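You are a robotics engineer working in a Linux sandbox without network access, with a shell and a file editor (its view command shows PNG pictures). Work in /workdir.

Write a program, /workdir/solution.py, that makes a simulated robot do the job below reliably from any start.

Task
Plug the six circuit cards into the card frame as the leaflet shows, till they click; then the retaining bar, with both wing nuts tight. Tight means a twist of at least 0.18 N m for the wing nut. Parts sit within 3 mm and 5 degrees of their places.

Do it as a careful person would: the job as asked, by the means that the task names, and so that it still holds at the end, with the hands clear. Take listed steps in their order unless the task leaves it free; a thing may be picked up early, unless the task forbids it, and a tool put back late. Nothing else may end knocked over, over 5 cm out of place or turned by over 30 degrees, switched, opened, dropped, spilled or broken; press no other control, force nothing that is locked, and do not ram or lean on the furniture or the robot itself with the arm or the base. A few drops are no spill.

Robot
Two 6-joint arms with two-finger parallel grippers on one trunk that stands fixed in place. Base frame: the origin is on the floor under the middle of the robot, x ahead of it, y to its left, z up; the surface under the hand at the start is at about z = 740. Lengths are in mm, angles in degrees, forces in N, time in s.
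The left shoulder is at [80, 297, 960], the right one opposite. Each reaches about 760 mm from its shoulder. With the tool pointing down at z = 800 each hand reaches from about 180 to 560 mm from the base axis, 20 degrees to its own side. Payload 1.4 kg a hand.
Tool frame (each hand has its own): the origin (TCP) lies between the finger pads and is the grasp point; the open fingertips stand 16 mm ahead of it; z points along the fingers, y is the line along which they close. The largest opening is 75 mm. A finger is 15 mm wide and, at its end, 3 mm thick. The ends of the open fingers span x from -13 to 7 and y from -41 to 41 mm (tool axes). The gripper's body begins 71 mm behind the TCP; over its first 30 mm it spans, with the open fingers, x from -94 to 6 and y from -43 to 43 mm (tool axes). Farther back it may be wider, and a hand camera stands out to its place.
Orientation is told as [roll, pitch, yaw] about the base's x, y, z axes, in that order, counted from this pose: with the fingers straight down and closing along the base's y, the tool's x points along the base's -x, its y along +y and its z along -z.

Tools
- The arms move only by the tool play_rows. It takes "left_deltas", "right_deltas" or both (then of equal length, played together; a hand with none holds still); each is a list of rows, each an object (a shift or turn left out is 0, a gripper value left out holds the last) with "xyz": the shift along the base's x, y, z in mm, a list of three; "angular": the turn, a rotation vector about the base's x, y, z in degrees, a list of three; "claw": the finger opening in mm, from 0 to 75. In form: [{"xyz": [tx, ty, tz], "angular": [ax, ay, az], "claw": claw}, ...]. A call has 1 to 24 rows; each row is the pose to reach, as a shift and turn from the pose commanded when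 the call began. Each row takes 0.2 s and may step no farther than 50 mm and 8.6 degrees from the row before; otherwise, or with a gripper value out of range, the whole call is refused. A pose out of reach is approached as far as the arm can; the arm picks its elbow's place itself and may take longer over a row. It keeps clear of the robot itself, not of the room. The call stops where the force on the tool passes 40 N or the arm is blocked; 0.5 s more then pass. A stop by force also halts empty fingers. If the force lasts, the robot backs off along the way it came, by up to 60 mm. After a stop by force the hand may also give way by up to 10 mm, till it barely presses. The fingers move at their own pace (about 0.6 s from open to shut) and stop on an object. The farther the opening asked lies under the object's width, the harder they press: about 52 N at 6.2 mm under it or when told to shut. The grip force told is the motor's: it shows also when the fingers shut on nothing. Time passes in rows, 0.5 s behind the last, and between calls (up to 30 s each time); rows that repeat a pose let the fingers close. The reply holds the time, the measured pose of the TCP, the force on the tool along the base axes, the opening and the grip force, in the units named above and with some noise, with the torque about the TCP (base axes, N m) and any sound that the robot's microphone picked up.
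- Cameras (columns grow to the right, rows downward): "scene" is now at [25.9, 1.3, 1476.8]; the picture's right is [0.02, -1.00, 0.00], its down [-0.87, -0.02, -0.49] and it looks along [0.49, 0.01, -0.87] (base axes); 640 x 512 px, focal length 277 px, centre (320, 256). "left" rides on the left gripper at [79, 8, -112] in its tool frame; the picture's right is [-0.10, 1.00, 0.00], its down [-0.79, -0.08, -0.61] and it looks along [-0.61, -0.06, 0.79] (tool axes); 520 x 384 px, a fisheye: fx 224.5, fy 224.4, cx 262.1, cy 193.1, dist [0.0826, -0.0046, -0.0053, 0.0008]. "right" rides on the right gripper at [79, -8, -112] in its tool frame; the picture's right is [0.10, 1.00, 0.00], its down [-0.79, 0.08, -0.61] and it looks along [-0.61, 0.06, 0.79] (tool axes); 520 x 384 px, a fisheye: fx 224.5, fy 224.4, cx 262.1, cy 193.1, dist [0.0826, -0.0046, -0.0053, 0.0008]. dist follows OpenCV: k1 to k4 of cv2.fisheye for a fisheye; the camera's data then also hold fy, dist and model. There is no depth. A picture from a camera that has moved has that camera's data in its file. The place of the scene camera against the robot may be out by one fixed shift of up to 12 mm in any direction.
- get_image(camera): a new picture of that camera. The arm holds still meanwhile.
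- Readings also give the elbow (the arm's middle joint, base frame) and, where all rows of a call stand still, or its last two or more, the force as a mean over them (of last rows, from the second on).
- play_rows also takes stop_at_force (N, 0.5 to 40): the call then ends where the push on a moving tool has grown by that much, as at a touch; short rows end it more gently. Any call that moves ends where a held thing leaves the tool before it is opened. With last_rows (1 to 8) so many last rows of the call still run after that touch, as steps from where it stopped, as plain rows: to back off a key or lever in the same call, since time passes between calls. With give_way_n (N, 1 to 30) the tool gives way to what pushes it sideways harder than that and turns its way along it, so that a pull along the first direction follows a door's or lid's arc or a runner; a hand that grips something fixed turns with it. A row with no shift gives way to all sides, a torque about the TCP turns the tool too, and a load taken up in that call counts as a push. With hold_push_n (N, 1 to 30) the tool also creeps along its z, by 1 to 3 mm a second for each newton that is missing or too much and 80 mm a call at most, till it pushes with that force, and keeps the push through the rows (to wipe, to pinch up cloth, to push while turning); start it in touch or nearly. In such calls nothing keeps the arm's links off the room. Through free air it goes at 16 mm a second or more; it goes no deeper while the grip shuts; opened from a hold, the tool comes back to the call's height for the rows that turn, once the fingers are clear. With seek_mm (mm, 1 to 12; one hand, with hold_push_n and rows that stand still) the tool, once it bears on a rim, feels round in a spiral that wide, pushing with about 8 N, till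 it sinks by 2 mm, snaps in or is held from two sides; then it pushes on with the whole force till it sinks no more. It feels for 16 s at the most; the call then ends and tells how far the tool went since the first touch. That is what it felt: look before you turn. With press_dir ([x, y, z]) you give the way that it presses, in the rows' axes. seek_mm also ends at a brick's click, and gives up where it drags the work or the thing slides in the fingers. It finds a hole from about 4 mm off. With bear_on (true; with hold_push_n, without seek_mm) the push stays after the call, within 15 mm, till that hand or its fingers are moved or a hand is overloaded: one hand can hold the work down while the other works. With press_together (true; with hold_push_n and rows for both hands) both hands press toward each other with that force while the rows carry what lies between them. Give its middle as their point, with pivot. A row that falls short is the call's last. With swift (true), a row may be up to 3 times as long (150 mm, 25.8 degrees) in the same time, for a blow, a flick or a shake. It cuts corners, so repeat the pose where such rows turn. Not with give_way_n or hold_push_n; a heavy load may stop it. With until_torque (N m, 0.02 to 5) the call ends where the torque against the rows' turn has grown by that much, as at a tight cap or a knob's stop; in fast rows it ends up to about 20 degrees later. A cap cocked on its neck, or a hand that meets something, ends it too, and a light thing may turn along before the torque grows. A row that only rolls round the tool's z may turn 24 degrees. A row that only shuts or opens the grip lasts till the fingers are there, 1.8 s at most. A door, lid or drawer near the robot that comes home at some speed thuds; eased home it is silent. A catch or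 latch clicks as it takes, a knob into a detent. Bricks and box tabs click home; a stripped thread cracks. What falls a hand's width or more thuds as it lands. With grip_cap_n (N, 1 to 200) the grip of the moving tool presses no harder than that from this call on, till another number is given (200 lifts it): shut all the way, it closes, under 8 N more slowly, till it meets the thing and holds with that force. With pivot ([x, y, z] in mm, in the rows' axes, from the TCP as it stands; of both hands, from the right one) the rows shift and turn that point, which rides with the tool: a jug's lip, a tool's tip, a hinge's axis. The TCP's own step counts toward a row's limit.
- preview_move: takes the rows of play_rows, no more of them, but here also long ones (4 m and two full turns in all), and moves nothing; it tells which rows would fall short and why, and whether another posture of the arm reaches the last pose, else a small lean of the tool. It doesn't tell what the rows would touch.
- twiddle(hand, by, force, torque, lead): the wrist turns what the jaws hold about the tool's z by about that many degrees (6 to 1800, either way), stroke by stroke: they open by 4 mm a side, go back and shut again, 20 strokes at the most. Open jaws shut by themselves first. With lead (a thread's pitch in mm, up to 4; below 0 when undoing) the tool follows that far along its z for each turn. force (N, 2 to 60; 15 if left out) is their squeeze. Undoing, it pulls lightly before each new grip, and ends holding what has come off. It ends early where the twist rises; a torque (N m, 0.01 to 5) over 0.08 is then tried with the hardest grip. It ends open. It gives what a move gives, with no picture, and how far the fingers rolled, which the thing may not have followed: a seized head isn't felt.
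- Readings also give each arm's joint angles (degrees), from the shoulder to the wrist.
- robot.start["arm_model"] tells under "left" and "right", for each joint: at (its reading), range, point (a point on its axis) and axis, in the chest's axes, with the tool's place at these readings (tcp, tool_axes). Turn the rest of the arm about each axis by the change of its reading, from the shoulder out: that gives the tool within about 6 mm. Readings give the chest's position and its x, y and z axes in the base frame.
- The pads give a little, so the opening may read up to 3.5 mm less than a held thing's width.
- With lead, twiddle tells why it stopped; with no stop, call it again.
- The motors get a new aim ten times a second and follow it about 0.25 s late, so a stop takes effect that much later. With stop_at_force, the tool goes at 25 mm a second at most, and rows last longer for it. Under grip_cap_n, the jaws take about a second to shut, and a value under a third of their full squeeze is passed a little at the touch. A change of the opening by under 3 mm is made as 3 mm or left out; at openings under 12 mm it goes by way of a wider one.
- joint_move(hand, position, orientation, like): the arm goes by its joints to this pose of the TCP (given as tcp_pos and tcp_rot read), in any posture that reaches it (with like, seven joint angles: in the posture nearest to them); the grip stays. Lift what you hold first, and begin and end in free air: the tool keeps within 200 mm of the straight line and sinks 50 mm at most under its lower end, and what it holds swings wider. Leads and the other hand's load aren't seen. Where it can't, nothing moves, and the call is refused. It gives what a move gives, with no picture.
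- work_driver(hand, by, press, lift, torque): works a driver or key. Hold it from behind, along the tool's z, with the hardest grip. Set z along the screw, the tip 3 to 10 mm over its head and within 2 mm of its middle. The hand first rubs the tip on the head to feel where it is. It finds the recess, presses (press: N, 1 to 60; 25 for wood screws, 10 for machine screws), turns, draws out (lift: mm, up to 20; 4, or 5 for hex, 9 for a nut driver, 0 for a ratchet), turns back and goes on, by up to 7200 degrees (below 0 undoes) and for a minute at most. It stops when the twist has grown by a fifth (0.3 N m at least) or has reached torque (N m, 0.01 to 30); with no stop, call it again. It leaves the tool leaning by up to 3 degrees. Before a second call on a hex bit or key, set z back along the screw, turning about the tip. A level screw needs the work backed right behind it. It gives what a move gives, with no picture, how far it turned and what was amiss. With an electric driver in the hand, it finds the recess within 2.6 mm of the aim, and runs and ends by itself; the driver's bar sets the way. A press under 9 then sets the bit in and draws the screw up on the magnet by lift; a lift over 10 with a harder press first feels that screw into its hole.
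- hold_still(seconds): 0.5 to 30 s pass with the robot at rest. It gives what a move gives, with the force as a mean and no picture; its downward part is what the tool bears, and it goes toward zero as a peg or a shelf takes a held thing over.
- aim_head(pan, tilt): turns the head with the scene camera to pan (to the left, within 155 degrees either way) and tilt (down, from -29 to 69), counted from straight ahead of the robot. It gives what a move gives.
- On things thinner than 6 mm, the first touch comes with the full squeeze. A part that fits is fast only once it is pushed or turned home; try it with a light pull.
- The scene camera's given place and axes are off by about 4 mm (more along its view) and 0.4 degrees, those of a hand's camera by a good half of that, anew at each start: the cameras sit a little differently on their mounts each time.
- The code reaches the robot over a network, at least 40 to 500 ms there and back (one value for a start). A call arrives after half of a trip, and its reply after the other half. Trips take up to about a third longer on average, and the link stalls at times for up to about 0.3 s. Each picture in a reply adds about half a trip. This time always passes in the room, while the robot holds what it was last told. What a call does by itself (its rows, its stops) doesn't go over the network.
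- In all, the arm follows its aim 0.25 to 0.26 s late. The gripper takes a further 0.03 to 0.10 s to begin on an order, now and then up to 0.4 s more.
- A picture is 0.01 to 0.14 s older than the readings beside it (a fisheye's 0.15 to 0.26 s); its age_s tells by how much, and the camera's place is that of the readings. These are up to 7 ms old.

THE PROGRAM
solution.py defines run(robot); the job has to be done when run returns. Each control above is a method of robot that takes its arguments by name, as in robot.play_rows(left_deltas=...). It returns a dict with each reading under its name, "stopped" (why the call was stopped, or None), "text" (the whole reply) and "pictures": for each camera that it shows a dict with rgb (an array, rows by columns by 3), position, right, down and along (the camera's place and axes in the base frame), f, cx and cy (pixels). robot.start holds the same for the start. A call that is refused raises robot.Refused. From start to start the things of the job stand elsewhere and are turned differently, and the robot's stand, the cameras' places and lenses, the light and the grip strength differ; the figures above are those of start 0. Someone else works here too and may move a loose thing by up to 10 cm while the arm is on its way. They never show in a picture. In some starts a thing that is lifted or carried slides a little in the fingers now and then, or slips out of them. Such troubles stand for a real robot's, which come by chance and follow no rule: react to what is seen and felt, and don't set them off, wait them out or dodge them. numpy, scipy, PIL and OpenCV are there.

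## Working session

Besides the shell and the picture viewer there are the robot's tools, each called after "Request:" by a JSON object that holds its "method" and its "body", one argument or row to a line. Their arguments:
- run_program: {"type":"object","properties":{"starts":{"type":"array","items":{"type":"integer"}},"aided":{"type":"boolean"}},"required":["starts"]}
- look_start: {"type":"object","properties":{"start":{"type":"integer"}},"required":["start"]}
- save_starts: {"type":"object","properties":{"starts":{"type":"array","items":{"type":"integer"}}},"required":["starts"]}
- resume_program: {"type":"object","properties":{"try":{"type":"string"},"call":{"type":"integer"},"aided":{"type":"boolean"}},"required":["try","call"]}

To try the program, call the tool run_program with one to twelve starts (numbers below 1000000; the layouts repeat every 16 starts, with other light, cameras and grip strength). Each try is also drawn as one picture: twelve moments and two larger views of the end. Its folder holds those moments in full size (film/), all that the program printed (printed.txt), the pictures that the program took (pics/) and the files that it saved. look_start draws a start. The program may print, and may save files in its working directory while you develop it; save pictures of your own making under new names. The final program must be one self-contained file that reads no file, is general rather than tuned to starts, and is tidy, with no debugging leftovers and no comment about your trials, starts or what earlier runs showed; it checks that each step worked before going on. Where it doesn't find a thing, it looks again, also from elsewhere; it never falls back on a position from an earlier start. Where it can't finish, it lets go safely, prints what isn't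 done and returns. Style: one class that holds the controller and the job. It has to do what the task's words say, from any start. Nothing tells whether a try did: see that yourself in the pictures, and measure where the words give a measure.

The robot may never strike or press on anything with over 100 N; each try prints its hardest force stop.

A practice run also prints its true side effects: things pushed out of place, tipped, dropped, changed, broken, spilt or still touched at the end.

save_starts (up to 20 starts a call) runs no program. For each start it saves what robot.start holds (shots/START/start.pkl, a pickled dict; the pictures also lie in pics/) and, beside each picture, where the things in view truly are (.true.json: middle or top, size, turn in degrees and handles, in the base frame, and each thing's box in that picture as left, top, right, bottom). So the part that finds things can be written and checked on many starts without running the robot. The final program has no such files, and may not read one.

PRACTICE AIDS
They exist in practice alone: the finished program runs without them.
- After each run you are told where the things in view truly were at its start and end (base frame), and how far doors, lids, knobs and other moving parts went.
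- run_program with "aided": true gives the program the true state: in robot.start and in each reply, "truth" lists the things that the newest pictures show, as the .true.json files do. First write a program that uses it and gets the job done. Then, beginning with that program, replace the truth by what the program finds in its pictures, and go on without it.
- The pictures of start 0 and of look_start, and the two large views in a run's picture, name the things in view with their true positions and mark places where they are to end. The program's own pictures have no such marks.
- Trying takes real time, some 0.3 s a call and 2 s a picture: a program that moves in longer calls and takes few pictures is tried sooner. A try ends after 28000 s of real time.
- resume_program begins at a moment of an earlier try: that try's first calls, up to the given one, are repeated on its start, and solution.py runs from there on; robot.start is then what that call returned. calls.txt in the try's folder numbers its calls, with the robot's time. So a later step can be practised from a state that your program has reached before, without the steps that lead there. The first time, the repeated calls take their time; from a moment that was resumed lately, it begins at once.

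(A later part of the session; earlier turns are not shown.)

```bash
cd /workdir && cat src/50_core.py src/55_move.py
```

```text
class CardFrameJob:
    """The controller of both arms, what it knows of the bench, and the job itself."""

    def __init__(self, robot):
        self.robot = robot
        self.random = np.random.default_rng(0)
        self.state, self.doubt = np.zeros(57), np.eye(57) * 1e4
        self.arms = {hand: Bag(lead=np.zeros(6), trim=np.zeros(6), adrift=False) for hand in SIDE}
        self.note(robot.start)
        spread = np.r_[[1.5] * 6, 0.4 * JOINT_SAG + 0.01, JOINT_PLAY, [0.4] * 3, [0.25] * 3]
        for hand, arm in self.arms.items():
            self.state[STATE[hand][6:12]] = JOINT_SAG
            self.doubt[STATE[hand], STATE[hand]] = spread ** 2
            arm.command, arm.looked_at = arm.read, arm.joints
            arm.mount = self.camera_mount(hand, view_of(robot.start['pictures'][hand]))
            arm.goal = self.tool(hand)
        self.bodies = {'frame': frame_solids(), 'card board': card_board_solids(),
                       'clamp board': clamp_board_solids()}
        self.parts = {colour: Bag(solids=card_solids('unknown'), on='card board', plain=False,
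                                  pose=flat(x, y, BOARD_TOP), spacing=2.0, least_quality=0.45,
                                  good_quality=0.72, at_rest=[0.7, 1.5, 0.2, 0.2, 1, 0.5], axis=1, width=51.6,
                                  opening=CARD_OPENING, leeway=(1.5, 1.2), settle=0, squeeze=200)
                      for colour, (x, y) in zip(LEAFLET, HOLDERS)}
        self.parts['bar'] = Bag(solids=bar_solids(), on='clamp board', plain=False,
                                pose=flat(-35, 0, 22, 90), spacing=1.5, least_quality=0.45,
                                good_quality=0.62, at_rest=[2, 2, 0.2, 0.2, 0.1, 1], axis=1, width=18.0,
                                opening=BAR_OPENING, leeway=(1.8, 1.2), settle=0, squeeze=200)
        self.walls, self.busy, self.setbacks = [], None, 0
        self.limit = 3600

    # -------------------------------------------------------------- readings

    def call(self, name, **arguments):
        reply = getattr(self.robot, name)(**arguments)
        self.note(reply)
        return reply

    def note(self, reply):
        for hand, arm in self.arms.items():
            if hand + '_tcp_pos' in reply:
                turn = Rotation.from_euler('xyz', reply[hand + '_tcp_rot'], degrees=True)
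                arm.read = pose(reply[hand + '_tcp_pos'], turn.as_matrix() @ DOWN)
                arm.joints = arm_joints(hand, arm.read)
                arm.opening, arm.torque = reply[hand + '_gripper_width'], reply[hand + '_torque']

    def camera_mount(self, hand, view):
        """Where a hand's camera truly sits, told by the fingers in its picture."""
        arm = self.arms[hand]
        backdrop = blind(box((-400, 300), (-400, 400), (150, 151), 'mat'))
        fingers = model_of([backdrop] + finger_solids(hand, arm.opening), 1.5)
        view.free[245:] = 0
        given = inv(arm.read) @ view.pose
        found = fit_edges([(view, inv(given))], fingers, np.eye(4), [2.3] * 3 + [0.25] * 3)
        return inv(found.pose) @ given

    def play_kept(self, hand, joints):
        """How much of the play seen at the last look still holds at these joint angles."""
        return np.exp(-((joints - self.arms[hand].looked_at) / 12) ** 2)

    def bias(self, hand, joints):
        """True joint angles less those that the motors read."""
        offset, sag, play, _ = self.state[STATE[hand]].reshape(4, 6)
        return (offset + sag * weight_torques(hand, joints) + play * self.play_kept(hand, joints)
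                - JOINT_BACKLASH * self.arms[hand].lead)

    def tool(self, hand):
        """The best guess at where the tool truly is."""
        joints = self.arms[hand].joints
        return arm_pose(hand, joints + self.bias(hand, joints))

    def mount(self, hand):
        return nudge(self.state[STATE[hand][18:]]) @ self.arms[hand].mount

    def where(self, name):
        """The pose of a hand, a large thing or a part, in the base frame."""
        if name in SIDE:
            return self.tool(name)
        if name in LANDMARKS:
            x, y, yaw = self.state[STATE[name]]
            return flat(x, y, TABLE, yaw)
        if name == 'table':
            return pose((0, 0, TABLE))
        return self.where(self.parts[name].on) @ self.parts[name].pose

    def attach(self, name, support, where=None):
        """From now on the part rides with `support`."""
        where = self.where(name) if where is None else where
        self.parts[name].on, self.parts[name].pose = support, inv(self.where(support)) @ where

    def riders(self, support):
        return {name: part for name, part in self.parts.items() if part.on == support}

    def load_of(self, support, but=None):
        """The solids of the parts that ride with `support`, in its frame."""
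        return [solid for name, part in self.riders(support).items() if name != but
                for solid in placed(part.solids, part.pose)]

    # -------------------------------------------------------------- seeing

    def unsettle(self, name, mm, degrees):
        """Allow that a large thing has moved by about this much."""
        self.doubt[STATE[name], STATE[name]] += np.square([mm, mm, degrees])

    def relocate(self, name, where):
        index = STATE[name]
        self.state[index] = *where[:2, 3], yaw_of(where)
        self.doubt[index, :] = self.doubt[:, index] = 0
        self.unsettle(name, 8, 3)

    def model(self, name):
        """A large thing with what it bears; shiny loose parts serve as occluders only."""
        solids = list(self.bodies[name])
        for part in self.riders(name).values():
            solids += [s if part.plain else blind(s) for s in placed(part.solids, part.pose)]
        return model_of(solids)

    def look(self, hand):
        """Take a picture with a hand's camera and learn from the large things in it."""
        arm = self.arms[hand]
        view = view_of(self.call('get_image', camera=hand)['pictures'][hand])
        view.hand, view.sighted = hand, set()
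        self.screen(view)

        play, kept = STATE[hand][12:18], self.play_kept(hand, arm.joints)
        self.state[play] *= kept
        self.doubt[play, :] *= kept[:, None]
        self.doubt[:, play] *= kept
        self.doubt[play, play] += JOINT_PLAY ** 2 * (1.5 - kept ** 2)
        arm.looked_at = arm.joints
        for name in sorted(LANDMARKS, key=lambda n: norm(self.where(n)[:2, 3] - arm.read[:2, 3])):
            self.unsettle(name, 0.2, 0.05)
            self.sight(view, name)
        return view

    def screen(self, view):
        """Mask the gripper's body; `view.beyond` also masks the fingers and what they hold."""
        hand = view.hand
        opening, seen = self.arms[hand].opening, inv(self.mount(hand))
        hide(view, gripper_body(opening), seen)
        view.beyond = Bag(**{**vars(view), 'free': view.free.copy()})
        hide(view.beyond, finger_solids(hand, opening), seen, 2)
        hide(view.beyond, self.load_of(hand), seen, 4)

    def camera(self, view):
        return self.tool(view.hand) @ self.mount(view.hand)

    def expected(self, view, name):
        """How a large thing should appear, and how that changes with the filter's state."""
        hand, joints = view.hand, self.arms[view.hand].joints
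        where, tool = self.where(name), self.tool(hand)

        def into_thing(origin, axes):
            to_thing = where[:3, :3].T
            lever = np.radians(np.cross(axes.T, where[:3, 3] - origin)).T
            return np.block([[to_thing @ axes, to_thing @ lever], [np.zeros((3, 3)), to_thing @ axes]])

        by_joint = -into_thing(tool[:3, 3], np.eye(3)) @ arm_jacobian(hand, joints)
        jacobian = np.zeros((6, len(self.state)))
        jacobian[:, STATE[hand]] = np.hstack([by_joint, by_joint * weight_torques(hand, joints),
                                              by_joint, -into_thing(tool[:3, 3], tool[:3, :3])])
        jacobian[:, STATE[name]] = into_thing(where[:3, 3], np.eye(3))[:, [0, 1, 5]]
        return inv(self.camera(view)) @ where, jacobian

    def sight(self, view, name):
        """Fit a large thing near where it is expected and correct the filter by it."""
        seen, jacobian = self.expected(view, name)
        if norm(seen[:3, 3]) > 520:
            return False
        model = self.model(name)
        spread = jacobian @ self.doubt @ jacobian.T
        loose = 4 * spread + np.diag([1.0] * 3 + [0.1] * 3)
        if np.trace(spread[:3, :3]) > 40:
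            seen_at = self.scan(view, name, model, 30, (-4, -2, 0, 2, 4))
            found = fit_edges([(view.beyond, np.eye(4))], model, seen_at, loose, prior=seen)
        else:
            found = fit_edges([(view.beyond, np.eye(4))], model, seen, loose, (8, 4, 3))
        miss = step_of(inv(seen) @ found.pose)
        noise = 5 * found.spread + np.diag([0.01] * 3 + [0.001] * 3)
        self.trace('sight', name, found, miss, miss @ np.linalg.solve(spread + noise, miss))
        if found.count < 120 or found.quality < 0.55:
            return False
        if miss @ np.linalg.solve(spread + noise, miss) > 40:
            self.unsettle(name, 4, 1.5)
            spread = jacobian @ self.doubt @ jacobian.T
            if miss @ np.linalg.solve(spread + noise, miss) > 90:
                return False
        gain = self.doubt @ jacobian.T @ np.linalg.inv(spread + noise)
        self.state += gain @ miss
        self.doubt -= gain @ jacobian @ self.doubt
        self.doubt = (self.doubt + self.doubt.T) / 2
        view.sighted.add(name)
        return True

    def scan(self, view, name, model, reach, turns):
        """The best match for a large thing within `reach` of its place, in the camera's frame."""
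        camera = self.camera(view)
        best = match(view.beyond, camera, model, self.where(name), 25, 160, reach, turns, 3.0)[0]
        return inv(camera) @ best[1]

    def whim(self):
        """A random extra cost after setbacks, so that another way gets its turn."""
        return self.random.uniform(0, 1.5 * self.setbacks)

    def trace(self, *things):
        pass

    def refit(self, view, name, spread, spans=(8, 4, 3), nudges=()):
        """Fit a part in a picture, from its believed pose and from nudged ones.

        The pose found is in the frame of what bears the part.
        """
        part, where = self.parts[name], self.where(name)
        around = placed(finger_solids(view.hand, self.arms[view.hand].opening + 1),
                        inv(where) @ self.tool(view.hand))
        for other in (*LANDMARKS, view.hand):
            if norm(self.where(other)[:2, 3] - where[:2, 3]) < 260:
                around += placed(self.bodies.get(other, []) + self.load_of(other, but=name),
                                 inv(where) @ self.where(other))
        around = [blind(solid) for solid in around]
        views = [(view, inv(self.camera(view)) @ self.where(part.on))]
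        found = max((fit_edges(views, model_of(part.solids + placed(around, inv(step)), part.spacing, shy=4),
                               part.pose @ step, spread, spans, part.pose)
                     for step in (np.eye(4), *nudges)), key=lambda fit: fit.quality)
        self.trace('refit', name, found, step_of(inv(part.pose) @ found.pose))
        return found

    # -------------------------------------------------------------- moving

    def play(self, hand, aims, **options):
        """Send joint aims as rows; returns the last reply."""
        arm = self.arms[hand]
        poses = [arm.command]
        for joints in aims:
            start, goal = poses[-1], arm_pose(hand, np.clip(joints, JOINT_LOW - 1, JOINT_HIGH + 1))
            count = int(max(np.divide(gap(start, goal), (48, 8.2)))) + 1
            poses += [between(start, goal, (k + 1) / count) for k in range(count)]
        heard = ''
        for first in range(1, len(poses), 24):
            batch, origin = poses[first:first + 24], arm.command
            rows = [{'xyz': (p[:3, 3] - origin[:3, 3]).tolist(),
                     'angular': vec_of(p[:3, :3] @ origin[:3, :3].T).tolist()} for p in batch]
            reply = self.call('play_rows', **{hand + '_deltas': rows}, **options)
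            heard += reply['text']
            arm.command = batch[-1]
            if reply['stopped'] or 'short by' in reply['text']:
                self.trace('cut')
                self.halted(hand)
                break
        for name, part in self.riders(hand).items():
            if arm.opening < part.width - 4.5:
                raise LookupError(f'the {name} has slipped')
        return Bag(stopped=reply['stopped'], clicked='snap' in heard or 'click' in heard, text=heard)

    def halted(self, hand):
        arm = self.arms[hand]
        arm.command, arm.goal, arm.adrift = arm.read, self.tool(hand), True

    def follow(self, hand, path, forces=None, **options):
        """Take the tool through true joint angles, leading each joint by its friction."""
        arm = self.arms[hand]
        if arm.adrift:
            self.anchor(hand)
        last, aims = arm_joints(hand, arm.goal), []
        for k, joints in enumerate(path):
            arm.lead = np.clip(arm.lead + (joints - last) / 0.25, -1, 1)
            arm.target = joints - self.bias(hand, joints - self.state[STATE[hand][:6]])
            extra = 0 if forces is None else yielding(hand, joints, forces[k])
            aims.append(arm.target + JOINT_FRICTION * arm.lead - JOINT_DROOP + arm.trim + extra)
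            last = joints
        arm.goal = arm_pose(hand, last)
        return self.play(hand, aims + aims[-1:], **options)

    def line(self, hand, start, goal, step):
        """Joint angles along a straight line, slowing toward its end."""
        count = int(1.3 * max(np.divide(gap(start, goal), (step, min(step, 6))))) + 2
        shares = np.sin(np.pi / 2 * np.arange(1, count + 1) / count)
        return [arm_joints(hand, between(start, goal, share)) for share in shares]

    def glide(self, hand, goal, step=6.0, **options):
        return self.follow(hand, self.line(hand, self.arms[hand].goal, goal, step), **options)

    def press(self, hand, force, start=(0, 0, 0), rows=4):
        """Stay in place and let the push go from `start` to `force`."""
        joints = arm_joints(hand, self.arms[hand].goal)
        return self.follow(hand, [joints] * rows, np.linspace(start, force, rows + 1)[1:])

    def retrim(self, hand):
        """After a move through free air: allow next time for what the joints fell short."""
        arm = self.arms[hand]
        if not arm.adrift:
            arm.trim = np.clip(arm.trim + 0.35 * (arm.target - arm.joints), -3, 3)

    def grip(self, hand, opening, squeeze=200):
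        if self.call('play_rows', **{hand + '_deltas': [{'claw': float(opening)}]}, grip_cap_n=squeeze)['stopped']:
            self.halted(hand)
        return self.arms[hand].opening

    def obstacles(self, but=()):
        frame = self.where('frame')
        blocks = [block(pose(), (-500, 1500), (-1500, 1500), (0, TABLE)),
                  block(frame, (-128, 128), (-62, 61), (0, 31)),
                  block(frame, (-95, 95), (-34, 34), (0, SOCKET_TOP))] + self.walls
        blocks += [block(frame, (-95, 95), (34 * s, 43 * s), (0, GUIDE_TOP)) for s in (-1, 1)]
        for x in STUDS:
            blocks += [block(frame, (x - 6, x + 6), (-6, 6), (0, POST_TOP)),
                       block(frame, (x - 3, x + 3), (-3, 3), (0, STUD_TOP))]
        for name in LANDMARKS[1:]:
            blocks += blocks_of(self.bodies[name], self.where(name))
        for name, part in self.parts.items():
            if part.on not in SIDE and name not in but:
                blocks += blocks_of(part.solids, self.where(name))
        return blocks

    def outline(self, hand):
        """Points on the gripper and on what it holds."""
        load = self.load_of(hand)
        points = gripper_skin(hand, self.arms[hand].opening)
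        return np.vstack([points, skin(load, 6)]) if load else points

    def route(self, hand, start, goal):
        """Joint angles from one pose to another that keep as clear of everything as may be."""
        points, blocks = self.outline(hand), self.obstacles()
        ends = [(end, clearance(hand, points, end, blocks) - 1) for end in (start, goal)]

        def stopover(end, rise, drift):
            for share in np.linspace(1, 0, 11):
                trial = shifted(end, (*drift, share * rise))
                if room_left(hand, trial) > 2:
                    return arm_joints(hand, trial)
            return arm_joints(hand, end)

        def rate(stops, enough):
            path, worst = [], 0.0
            for joints, far in zip(stops, stops[1:]):
                while norm(far - joints) > 1e-6 and worst > enough:
                    here = arm_pose(hand, joints)
                    room = clearance(hand, points, here, blocks)
                    wanted = min([22] + [free + 0.3 * gap(here, end)[0] for end, free in ends])
                    worst = min(worst, room - wanted)
                    speed = gap(here, arm_pose(hand, joints + 0.01 * unit(far - joints)))
                    step = np.clip(0.8 * room, 7, 36)
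                    stride = 0.01 / max(np.divide(speed, (step, min(0.4 * step, 7.5))))
                    joints = joints + min(stride, 9, norm(far - joints)) * unit(far - joints)
                    path.append(joints)
            return worst, path

        first, last = arm_joints(hand, start), arm_joints(hand, goal)
        best = rate([first, last], -np.inf)
        for attempt in range(150):
            if best[0] > -0.5 - attempt / 12:
                break
            drifts = self.random.normal(0, np.clip(attempt - 3, 0, 40), (2, 2))
            rises = [30 * (attempt + 1)] * 2 if attempt < 4 else self.random.uniform(15, 170, 2)
            stops = [stopover(*choice) for choice in zip((start, goal), rises, drifts)]
            if attempt > 4 and attempt % 2:
                stops.insert(1, np.mean(stops, 0) - (0, *self.random.uniform(0, 25, 2), 0, 0, 0))
            best = max(best, rate([first, *stops, last], best[0]), key=lambda way: way[0])
        self.trace('route', best[0], attempt, len(best[1]))
        if best[0] < -17:
            raise RuntimeError(f'the {hand} arm finds no clear way')
        return best[1]

    def travel(self, hand, goal):
        """Go round all obstacles to a pose in free air."""
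        arm = self.arms[hand]
        if room_left(hand, goal) < -1:
            raise RuntimeError('a place that the job needs is out of reach')
        if self.busy != hand:
            self.park()
        self.busy = hand
        for _ in range(3):
            arm.goal = self.tool(hand)
            path = [arm_joints(hand, arm.goal)] + self.route(hand, arm.goal, goal)
            ease = [path[-1] + share * (path[max(len(path) - 2, 0)] - path[-1]) for share in (0.4, 0.1, 0)]
            self.follow(hand, path[1:-1] + ease)
            if not arm.adrift:
                return self.retrim(hand)
        raise RuntimeError(f'the {hand} arm is held up on its way')

    def anchor(self, hand):
        """After a stop the robot's aim is unknown: give it a known one."""
        arm = self.arms[hand]
        here = raised(arm.read, 3)
        angles = Rotation.from_matrix(here[:3, :3] @ DOWN).as_euler('xyz', degrees=True)
        try:
            self.call('joint_move', hand=hand, position=here[:3, 3].tolist(),
                      orientation=angles.tolist(), like=np.insert(arm.joints, 2, 0).tolist())
            arm.command = here
        except self.robot.Refused:
            pass
        arm.adrift, arm.trim = False, np.zeros(6)

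    def park(self):
        if self.busy:
            self.travel(self.busy, parking(self.busy))
        self.busy = None

    def run_in(self, hand, goal, work, height):
        """A pose above the goal from which every joint has some way to go."""
        joints, pivot = arm_joints(hand, goal), carry(goal, work)
        axes = rot_z(bearing_of(hand, pivot))
        starts = [raised(turned(goal, axes @ turn, pivot), height)
                  for turn in product((-3, 3), (-4, -2, 0, 2, 4), (-3, 3))]
        return max(starts, key=lambda start: min(
            room_left(hand, start), (np.abs(arm_joints(hand, start) - joints) / JOINT_FRICTION).min()))

    def home_in(self, hand, wanted, look, work, within, height=12.0, tries=3):
        """Repeat one and the same approach till the camera shows the tool where it is wanted.

        `work` holds the points (tool frame) that matter, `within` the level and the upright
        miss that they may have. Returns whether they got there.
        """
        def there():
            miss = carry(self.tool(hand), work) - carry(wanted(), work)
            self.trace('miss', miss, self.arms[hand].target - self.arms[hand].joints)
            return norm(miss[:, :2], axis=1).max() < within[0] and np.abs(miss[:, 2]).max() < within[1]

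        offset = inv(wanted()) @ self.run_in(hand, wanted(), np.mean(work, 0), height + 6)
        for _, repeat in product(range(tries), range(4)):
            goal = wanted()
            above = raised(goal, 0.6 * height)
            self.follow(hand, self.line(hand, self.arms[hand].goal, goal @ offset, 14)
                        + self.line(hand, goal @ offset, above, 6)[:-1] + self.line(hand, above, goal, 3))
            if self.arms[hand].adrift or gap(self.tool(hand), goal)[0] > 11:
                self.glide(hand, raised(self.tool(hand), 25))
                raise RuntimeError(f'something is in the way of the {hand} hand')
            self.retrim(hand)
            if repeat == 3 or there():
                look()
                if there():
                    return True
        return False
```

```bash
cd /workdir && cat src/60_survey.py src/65_hold.py src/70_cards.py src/72_bar.py
```

```text
    # -------------------------------------------------------------- finding things

    def overview(self, names=LANDMARKS):
        """Find large things with the head camera, the arms being out of its way."""
        sides = {'frame': 0, 'card board': 230, 'clamp board': -250}
        scores = dict.fromkeys(names, 0.0)
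        for pan, tilt in ((0, 60), (20, 55), (-20, 55), (0, 69)):
            self.call('aim_head', pan=pan, tilt=tilt)
            view = view_of(self.call('get_image', camera='scene')['pictures']['scene'])
            for name in [name for name in names if scores[name] < 0.42]:
                model = self.model(name)
                height = 30 if name == 'frame' else BOARD_TOP
                rough = match(view, view.pose, model, flat(430, sides[name], TABLE), height,
                              190, 230, range(0, 360, 12), 5)[0][1]
                score, where = max((match(view, view.pose, model, rough @ flat(0, 0, 0, flip), height,
                                          190, 25, range(-9, 10, 3), 3.5)[0] for flip in (0, 180)),
                                   key=lambda result: result[0])
                self.trace('overview', name, score, where[:2, 3], yaw_of(where))
                if score > scores[name]:
                    self.relocate(name, where)
                    scores[name] = score
            if min(scores.values()) > 0.42:
                return
        if min(scores.values()) < 0.25:
            raise RuntimeError(f'the {min(scores, key=scores.get)} is not to be seen')

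    def vantage(self, hand, spot, yaw, height, least_lean=0):
        """A reachable pose at about this height from which the camera has a spot in view."""
        points, blocks = self.outline(hand), self.obstacles()
        heading = rot_z(yaw)[:, 0]
        inward = -rot_z(bearing_of(hand, spot))[:, 0]
        for back, ahead, lean in sorted(product(range(0, 300, 20), range(0, 130, 20), range(least_lean, 31, 10)),
                                        key=lambda choice: np.dot(choice, (1, 1.1, 3))):
            place = np.array([spot[0] + ahead, spot[1], height]) + back * inward + (30 - 2.0 * lean) * heading
            view = aim(place, yaw, lean)
            sight_line = np.linspace((view @ self.mount(hand))[:3, 3], spot, 20)[:-1]
            if (room_left(hand, view) > 6 and clearance(hand, points, view, blocks) > 18
                    and distance(sight_line, pose(), self.walls) > 0):
                return view
        return None

    def survey(self):
        """Find the frame and the boards, then look closely with the hands."""
        for hand, arm in self.arms.items():
            self.follow(hand, np.linspace(arm_joints(hand, arm.goal), arm_joints(hand, parking(hand)), 14)[1:])
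        self.overview()
        boards = np.array([self.where(name)[:3, 3] for name in LANDMARKS[1:]])
        self.front, self.back, self.side = boards[:, 0].min() - 200, boards[:, 0].mean() + 235, boards[1, 1] - 200
        self.walls = [block(pose(), (self.back, 1200), (-900, 900), (0, TABLE + 270)),
                      block(pose(), (0, 900), (-1000, self.side), (0, TABLE + 110)),
                      block(pose(), (-150, 70), (-110, 110), (0, 1500)),
                      block(pose(), (-150, 155), (-425, 425), (0, 855))]
        self.walls += [block(pose(), (-10, 110), (245 * s, 355 * s), (0, 1000)) for s in (-1, 1)]

    def inspect(self, hand, name, turn=0.0, height=930.0, spot=(0, 0, 0), lean=0):
        """Look at a large thing from above; if it isn't there, find it again."""
        for other_side in (0, 0, 30, -30, 60):
            place = carry(self.where(name), spot)
            yaw = bearing_of(hand, place) + turn + other_side
            lookout = self.vantage(hand, place, yaw, height, lean)
            if lookout is None:
                continue
            self.travel(hand, lookout)
            view = self.look(hand)
            if name in view.sighted or self.regain(view, name):
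                return view
            self.park()
            self.overview([name])
        raise RuntimeError(f'the {name} cannot be made out')

    def regain(self, view, name):
        """Search a picture widely for a large thing that has been moved."""
        model = self.model(name)
        seen = self.scan(view, name, model, 125, range(-42, 43, 6))
        found = fit_edges([(view.beyond, np.eye(4))], model, seen, [10] * 3 + [4] * 3, (12, 6, 3))
        self.trace('regain', name, found)
        if found.quality < 0.6 or found.count < 200:
            return False
        self.relocate(name, self.camera(view) @ found.pose)
        return self.sight(view, name)

    def face_frame(self):
        """Tell the frame's ends apart: the sockets' dark slits run out toward the red panel."""
        lead = 0.0
        for turn in (0, 50, -50):
            view = self.inspect('left', 'frame', turn)
            model, seen = self.model('frame'), inv(self.camera(view)) @ self.where('frame')
            for x in SLOTS:
                front, rear = (colours_at(view.beyond, model, seen, [(x, s * y, SOCKET_TOP) for y in range(20, 33)])
                               for s in (-1, 1))
                if min(len(front), len(rear)) > 4:
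                    lead += np.log((rear[:, 1].mean() + 5) / (front[:, 1].mean() + 5))
            self.trace('facing', lead)
            if abs(lead) > 1.2:
                break
        if lead < 0:
            self.state[STATE['frame'][2]] += 180
            self.unsettle('frame', 1, 0.2)

    def sort_cards(self):
        """Tell which card stands in which holder, and which way it faces."""
        shades, faces = [[] for _ in HOLDERS], [{-1: [], 1: []} for _ in HOLDERS]
        for side in (1, -1):
            board = self.where('card board')
            turn = wrap(yaw_of(board) + 90 * (1 + side) - bearing_of('left', board[:3, 3]))
            view = self.inspect('left', 'card board', np.clip(turn, -80, 80), 925, (20 * side, -30, 0), 20)
            model = self.model('card board')
            seen = inv(self.camera(view)) @ self.where('card board')
            wood = np.median(colours_at(view.beyond, model, seen, list(product(
                range(-70, 71, 10), (-140, -35, -25, 90, 130), [BOARD_TOP]))), 0)
            view.beyond.image = view.image * (COLOURS['wood'][:3] / wood).astype(np.float32)
            for k, (x, y) in enumerate(HOLDERS):
                shades[k] += list(colours_at(view.beyond, model, seen, list(product(
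                    [x + 6 * side], y + np.arange(-20, 21, 2), [BOARD_TOP + 72]))))
                faces[k][side] += list(colours_at(view.beyond, model, seen, list(product(
                    [x + 3 * side], y + np.arange(-30, 31, 1.5), BOARD_TOP + np.arange(30, 46, 1.5)))))
        looks = opponent(np.array([np.median(shade or [COLOURS['unknown'][:3]], 0) for shade in shades]))
        known = opponent(np.array([COLOURS[colour][:3] for colour in LEAFLET]) * SHADE)
        costs = norm((known[:, None] - looks) * (0.7, 1, 1), axis=2)
        for colour, k in zip(LEAFLET, linear_sum_assignment(costs)[1]):
            ahead, behind = (studded(faces[k][side]) for side in (1, -1))
            self.trace('card', colour, k, costs[:, k], ahead, behind, len(faces[k][1]), len(faces[k][-1]), np.median(shades[k], 0))
            card = self.parts[colour]
            card.solids, card.plain = card_solids(colour), True
            card.pose = flat(*HOLDERS[k], BOARD_TOP, 0 if ahead > behind else 180) @ CARD_SLOUCH

    # -------------------------------------------------------------- taking hold

    def locate(self, view, name, share=1.0):
        """Follow a resting part in a picture, where at least this share of its least quality shows."""
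        part = self.parts[name]
        found = self.refit(view, name, part.at_rest)
        if found.quality < share * part.least_quality:
            raise LookupError(f'the {name} is not where it was')
        if found.quality > part.good_quality - 0.25:
            part.pose = found.pose

    def track(self, view, name, sure=True):
        """Follow a held part, which may slide or swing in the fingers."""
        part = self.parts[name]
        pads = inv(part.pose) @ pose((0, 0, 10))
        swings = [turned(np.eye(4), swing * pads[:3, 1], pads[:3, 3]) for swing in (-6, -3, 3, 6)]
        tight = [0.5, 0.3, 0.3, 0.3, 0.4, 0.3] if sure else [1.5, 1, 1, 0.7, 1.5, 0.7]
        found = self.refit(view, name, spread_about(pads, tight), (3, 3), [] if sure else swings[1:3])
        if found.quality < part.good_quality:
            moved = self.refit(view, name, spread_about(pads, [3, 1, 3, 1, 5, 1]), (5, 3), swings)
            found = moved if moved.quality > found.quality + 0.06 else found
        if found.quality > part.good_quality - 0.25:
            part.pose = found.pose

    def take(self, hand, name, grip, rise):
        """Grip a resting part, with the tool at `grip` in its frame, and lift it."""
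        part, arm = self.parts[name], self.arms[hand]

        def wanted():
            return self.where(name) @ grip

        self.grip(hand, part.opening)
        self.travel(hand, raised(wanted(), 25))
        self.locate(self.look(hand), name)
        self.home_in(hand, wanted, lambda: self.locate(self.look(hand), name, 0.65), [(0, 0, 10)], part.leeway)
        if part.settle:
            self.glide(hand, raised(arm.goal, wanted()[2, 3] - self.tool(hand)[2, 3] - part.settle))
            self.grip(hand, 0, 6)
            self.trace('width0', arm.opening)
        self.trace('at', step_of(inv(wanted()) @ self.tool(hand)))
        if arm.opening > part.width - 4:
            self.grip(hand, 0, part.squeeze)
        self.trace('width', arm.opening)
        if abs(arm.opening - part.width) > 4:
            self.grip(hand, part.opening)
            self.glide(hand, raised(arm.goal, 25))
            raise LookupError(f'the {name} is not between the fingers')
        part.origin = Bag(support=part.on, pose=part.pose, grip=grip)
        self.attach(name, hand)
        part.pose = before = squared(part.pose, part.axis)
        self.glide(hand, raised(arm.goal, rise), 6)
        self.unsettle(part.origin.support, 1.5, 0.5)
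        self.track(self.look(hand), name, sure=False)
        self.trace('in hand', step_of(self.parts[name].pose @ inv(before)))

    def steer(self, name, place, points, within, height, mark='frame'):
        """Bring a held part to `place()`, judged by some of its points; says whether it got there."""
        part = self.parts[name]
        hand = part.on

        def wanted():
            return place() @ inv(part.pose)

        def above():
            return raised(wanted(), height + (20 if room_left(hand, raised(wanted(), height + 20)) > 5 else 5))

        def look():
            view = self.look(hand)
            self.track(view, name)
            if mark and mark not in view.sighted and not self.regain(view, mark):
                self.inspect(hand, mark, height=980)
                self.travel(hand, above())

        self.travel(hand, above())
        look()
        return self.home_in(hand, wanted, look, carry(part.pose, points), within, height)

    def lower(self, name, place, step=3.0, push=(0, 0)):
        """Move a held part straight to a place, with a rising push; returns how far above it the part stays."""
        hand = self.parts[name].on
        path = self.line(hand, self.arms[hand].goal, place @ inv(self.parts[name].pose), step)
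        self.follow(hand, path, np.outer(np.linspace(*push, len(path)), (0, 0, -1)))
        self.trace('lowered', step_of(inv(place) @ self.where(name)), self.reply.get(hand + '_contact_force'))
        return self.where(name)[2, 3] - place[2, 3]

    def feel_in(self, name, place, points):
        """Lower a held part into a place; if it lands on the rim, wipe it to and fro till it drops in."""
        way, lead = unit(np.cross(self.tool(self.parts[name].on)[:3, 1], (0, 0, 1))), 0

        def miss():
            return carry(self.where(name), points) - carry(place, points)

        def sunk():
            return miss()[:, 2].max() < 5.5

        self.lower(name, place, 2)
        for side in (1, -1):
            while not sunk() and side * lead < 15 and side * miss().mean(0) @ way < 3:
                lead += 3 * side
                self.lower(name, shifted(place, lead * way), 1.5)
        if lead and sunk():
            self.lower(name, place)
        return sunk()

    def thread(self, name, place, holes):
        """Bring a held part's holes down over the studs' tips."""
        hand = self.parts[name].on
        for attempt in range(4):
            aside = self.random.normal(0, 0.3 * attempt, 3) * (1, 1, 0)
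            self.steer(name, lambda: shifted(place(STUD_TOP + 2.5), aside), holes, (1.0, 2), 10)
            if self.feel_in(name, shifted(place(STUD_TOP - 8.8), aside), holes):
                self.track(self.look(hand), name)
                miss = carry(inv(place(STUD_TOP)) @ self.where(name), holes) - holes
                self.trace('holes', miss)
                if miss[:, 2].max() < -3.3 and norm(miss[:, :2], axis=1).max() < 4.5:
                    return
            self.glide(hand, raised(self.tool(hand), 20))
        raise RuntimeError(f'the {name} does not go over the stud')

    def let_go(self, name, support, where=None):
        part, hand = self.parts[name], self.parts[name].on
        self.attach(name, support, where)
        self.grip(hand, part.opening)
        self.glide(hand, raised(self.arms[hand].goal, 25), 8)

    def set_down(self, name, support, target, grip):
        """Put a part, held by `grip`, down so that it rests at `target` in its support's frame."""
        part = self.parts[name]
        tool = target @ inv(squared(inv(grip), part.axis))
        corners = np.vstack([solid.corners for solid in part.solids])

        def place(height):
            sunk = carry(target, corners)[:, 2].min() - carry(tool @ part.pose, corners)[:, 2].min()
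            return self.where(support) @ raised(tool @ part.pose, sunk + height)

        self.steer(name, lambda: place(4), [(0, 0, 0)], (5, 1.5), 12, None)
        self.lower(name, place(-0.5), 2)
        self.let_go(name, support)

    # -------------------------------------------------------------- the cards

    def slot(self, colour, height=CARD_HOME):
        return self.where('frame') @ pose((SLOTS[LEAFLET.index(colour)], 0, height))

    def card_move(self, colour):
        """The best hand and grip for a card, and the holder where it must be gripped anew, if any."""
        ways = list(product(SIDE, (0, 180), range(-10, 46, 5)))
        grips = [pinch(CARD_HANDLE, yaw, lean, 5.5) for _, yaw, lean in ways]
        blocks, board = self.obstacles(but=[colour]), self.where('card board')

        def costs(where, rise):
            return np.array([awkwardness(hand, where @ grip, rise, CARD_OPENING, blocks) + abs(lean) / 20
                             + (hand == 'right') + self.whim() for (hand, _, lean), grip in zip(ways, grips)])

        take = costs(self.where(colour), 30)
        put = costs(self.slot(colour), 62) + [2 * (room_left(hand, self.slot(colour, 125) @ grip) < 2)
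                                              for (hand, _, _), grip in zip(ways, grips)]
        options, detour = [(take + put, None)], max(9 - 3 * self.setbacks, 3)
        others = [part.pose[:2, 3] for name, part in self.riders('card board').items() if name != colour]
        for place, yaw in product(HOLDERS, (0, 180)):
            if all(norm(other - place) > 20 for other in others):
                there = costs(board @ flat(*place, BOARD_TOP, yaw), 34)
                options.append((take + there + (there + put).min() + detour, flat(*place, BOARD_TOP, yaw)))
        totals, holder = min(options, key=lambda option: option[0].min())
        self.trace('grip', colour, totals.min(), ways[totals.argmin()], None if holder is None else (holder[:2, 3], yaw_of(holder)))
        if totals.min() > IMPOSSIBLE:
            raise RuntimeError(f'the {colour} card is out of reach')
        return ways[totals.argmin()][0], grips[totals.argmin()], holder

    def shelve(self, colour, holder):
        """Stand the held card in a holder of the card board."""
        hand, tab = self.parts[colour].on, [(0, -32, 0), (0, 16, 0)]

        def place(height):
            return raised(self.where('card board') @ holder, height)

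        self.steer(colour, lambda: place(19), tab, (1.0, 1.5), 9, 'card board')
        if self.feel_in(colour, place(6.5), tab):
            self.lower(colour, place(-2))
            self.unsettle('card board', 2, 0.5)
            self.track(self.look(hand), colour, sure=False)
            self.trace('shelved', step_of(inv(place(0)) @ self.where(colour)))
            if (np.abs(carry(inv(place(CARD_TAB)) @ self.where(colour), (0, 0, CARD_TAB))) < (3, 5, 4)).all():
                return self.let_go(colour, 'card board', place(0) @ CARD_SLOUCH)
        self.glide(hand, raised(self.tool(hand), 25))
        raise RuntimeError(f'the {colour} card does not go into a holder')

    def plug_card(self, colour):
        """Take a card to its slot, or to a holder on the way; says whether it is home."""
        card = self.parts[colour]
        if card.on not in SIDE:
            hand, grip, card.stopover = self.card_move(colour)
            self.take(hand, colour, grip, 30)
        if card.stopover is not None:
            self.shelve(colour, card.stopover)
            return False
        hand, corners = card.on, [(0, -38, CARD_TAB), (0, 38, CARD_TAB)]
        self.steer(colour, lambda: self.slot(colour, GUIDE_TOP - 3), corners, (1.3, 3), 10)
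        self.lower(colour, self.slot(colour, GUIDE_TOP - 13))
        if (any(self.lower(colour, self.slot(colour, GUIDE_TOP - 23), 2, push) < 6 for push in ((0, 4), (4, 9)))
                and self.lower(colour, self.slot(colour), 3, (4, 7)) < 16):
            for start, force in ((7, 20), (0, 27)):
                pushed = self.press(hand, (0, 0, -force), (0, 0, -start), 6)
                self.trace('pushed', pushed.clicked, self.reply.get(hand + '_contact_force'))
                self.press(hand, (0, 0, 0), (0, 0, 0 if pushed.stopped else -force))
                self.track(self.look(hand), colour)
                proud = (carry(self.where(colour), CARD_HANDLE) - carry(self.slot(colour), CARD_HANDLE))[2]
                self.trace('end', step_of(inv(self.slot(colour)) @ self.where(colour)))
                if proud < (3.0 if pushed.clicked else 0.8):
                    self.let_go(colour, 'frame', self.slot(colour))
                    return True
                if proud > 12:
                    break
        self.glide(hand, raised(self.tool(hand), TABLE + GUIDE_TOP + 12 - self.where(colour)[2, 3]), 3)
        raise RuntimeError(f'the {colour} card does not go home')

    # -------------------------------------------------------------- the bar

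    def bar_grip(self):
        """The hand, grip and way round that reach both the bar and the studs best."""
        options, blocks = [], self.obstacles(but=['bar'])
        for hand, yaw, flip, lean in product(SIDE, (0, 180), (0, 180), range(0, 46, 5)):
            grip = pinch((36 if yaw else -36, 0, BAR_THICKNESS / 2), yaw, lean, 7)
            take, put = self.where('bar') @ grip, self.where('frame') @ flat(0, 0, POST_TOP, flip) @ grip
            cost = sum(awkwardness(hand, tool, 35, BAR_OPENING, blocks) for tool in (take, put))
            options.append((cost + lean / 10 + self.whim(), hand, grip, flip))
        cost, *best = min(options, key=lambda option: option[0])
        self.trace('grip bar', cost, best[0], tilt_of(best[1]), best[2])
        if cost > IMPOSSIBLE:
            raise RuntimeError('the bar is out of reach')
        return best

    def lay_bar(self, name):
        """Lay the bar over the studs, down onto both posts."""
        bar = self.parts[name]
        if bar.on not in SIDE:
            hand, grip, bar.flip = self.bar_grip()
            self.locate(self.inspect(hand, bar.on, spot=bar.pose[:3, 3]), name)
            self.take(hand, name, grip, 30)
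        hand, holes = bar.on, [(x, 0, 0) for x in STUDS]

        def place(height):
            return self.where('frame') @ flat(0, 0, height, bar.flip)

        self.thread(name, place, holes)
        for depth in (1, 7):
            self.lower(name, place(POST_TOP - depth), 2)
            self.track(self.look(hand), name)
            miss = carry(inv(place(POST_TOP)) @ self.where(name), holes) - holes
            self.trace('end', miss)
            if np.abs(miss).max() < 3.5:
                self.let_go(name, 'frame', place(POST_TOP))
                return True
        self.lower(name, place(STUD_TOP + 10))
        raise RuntimeError('the bar does not come down on the posts')
```

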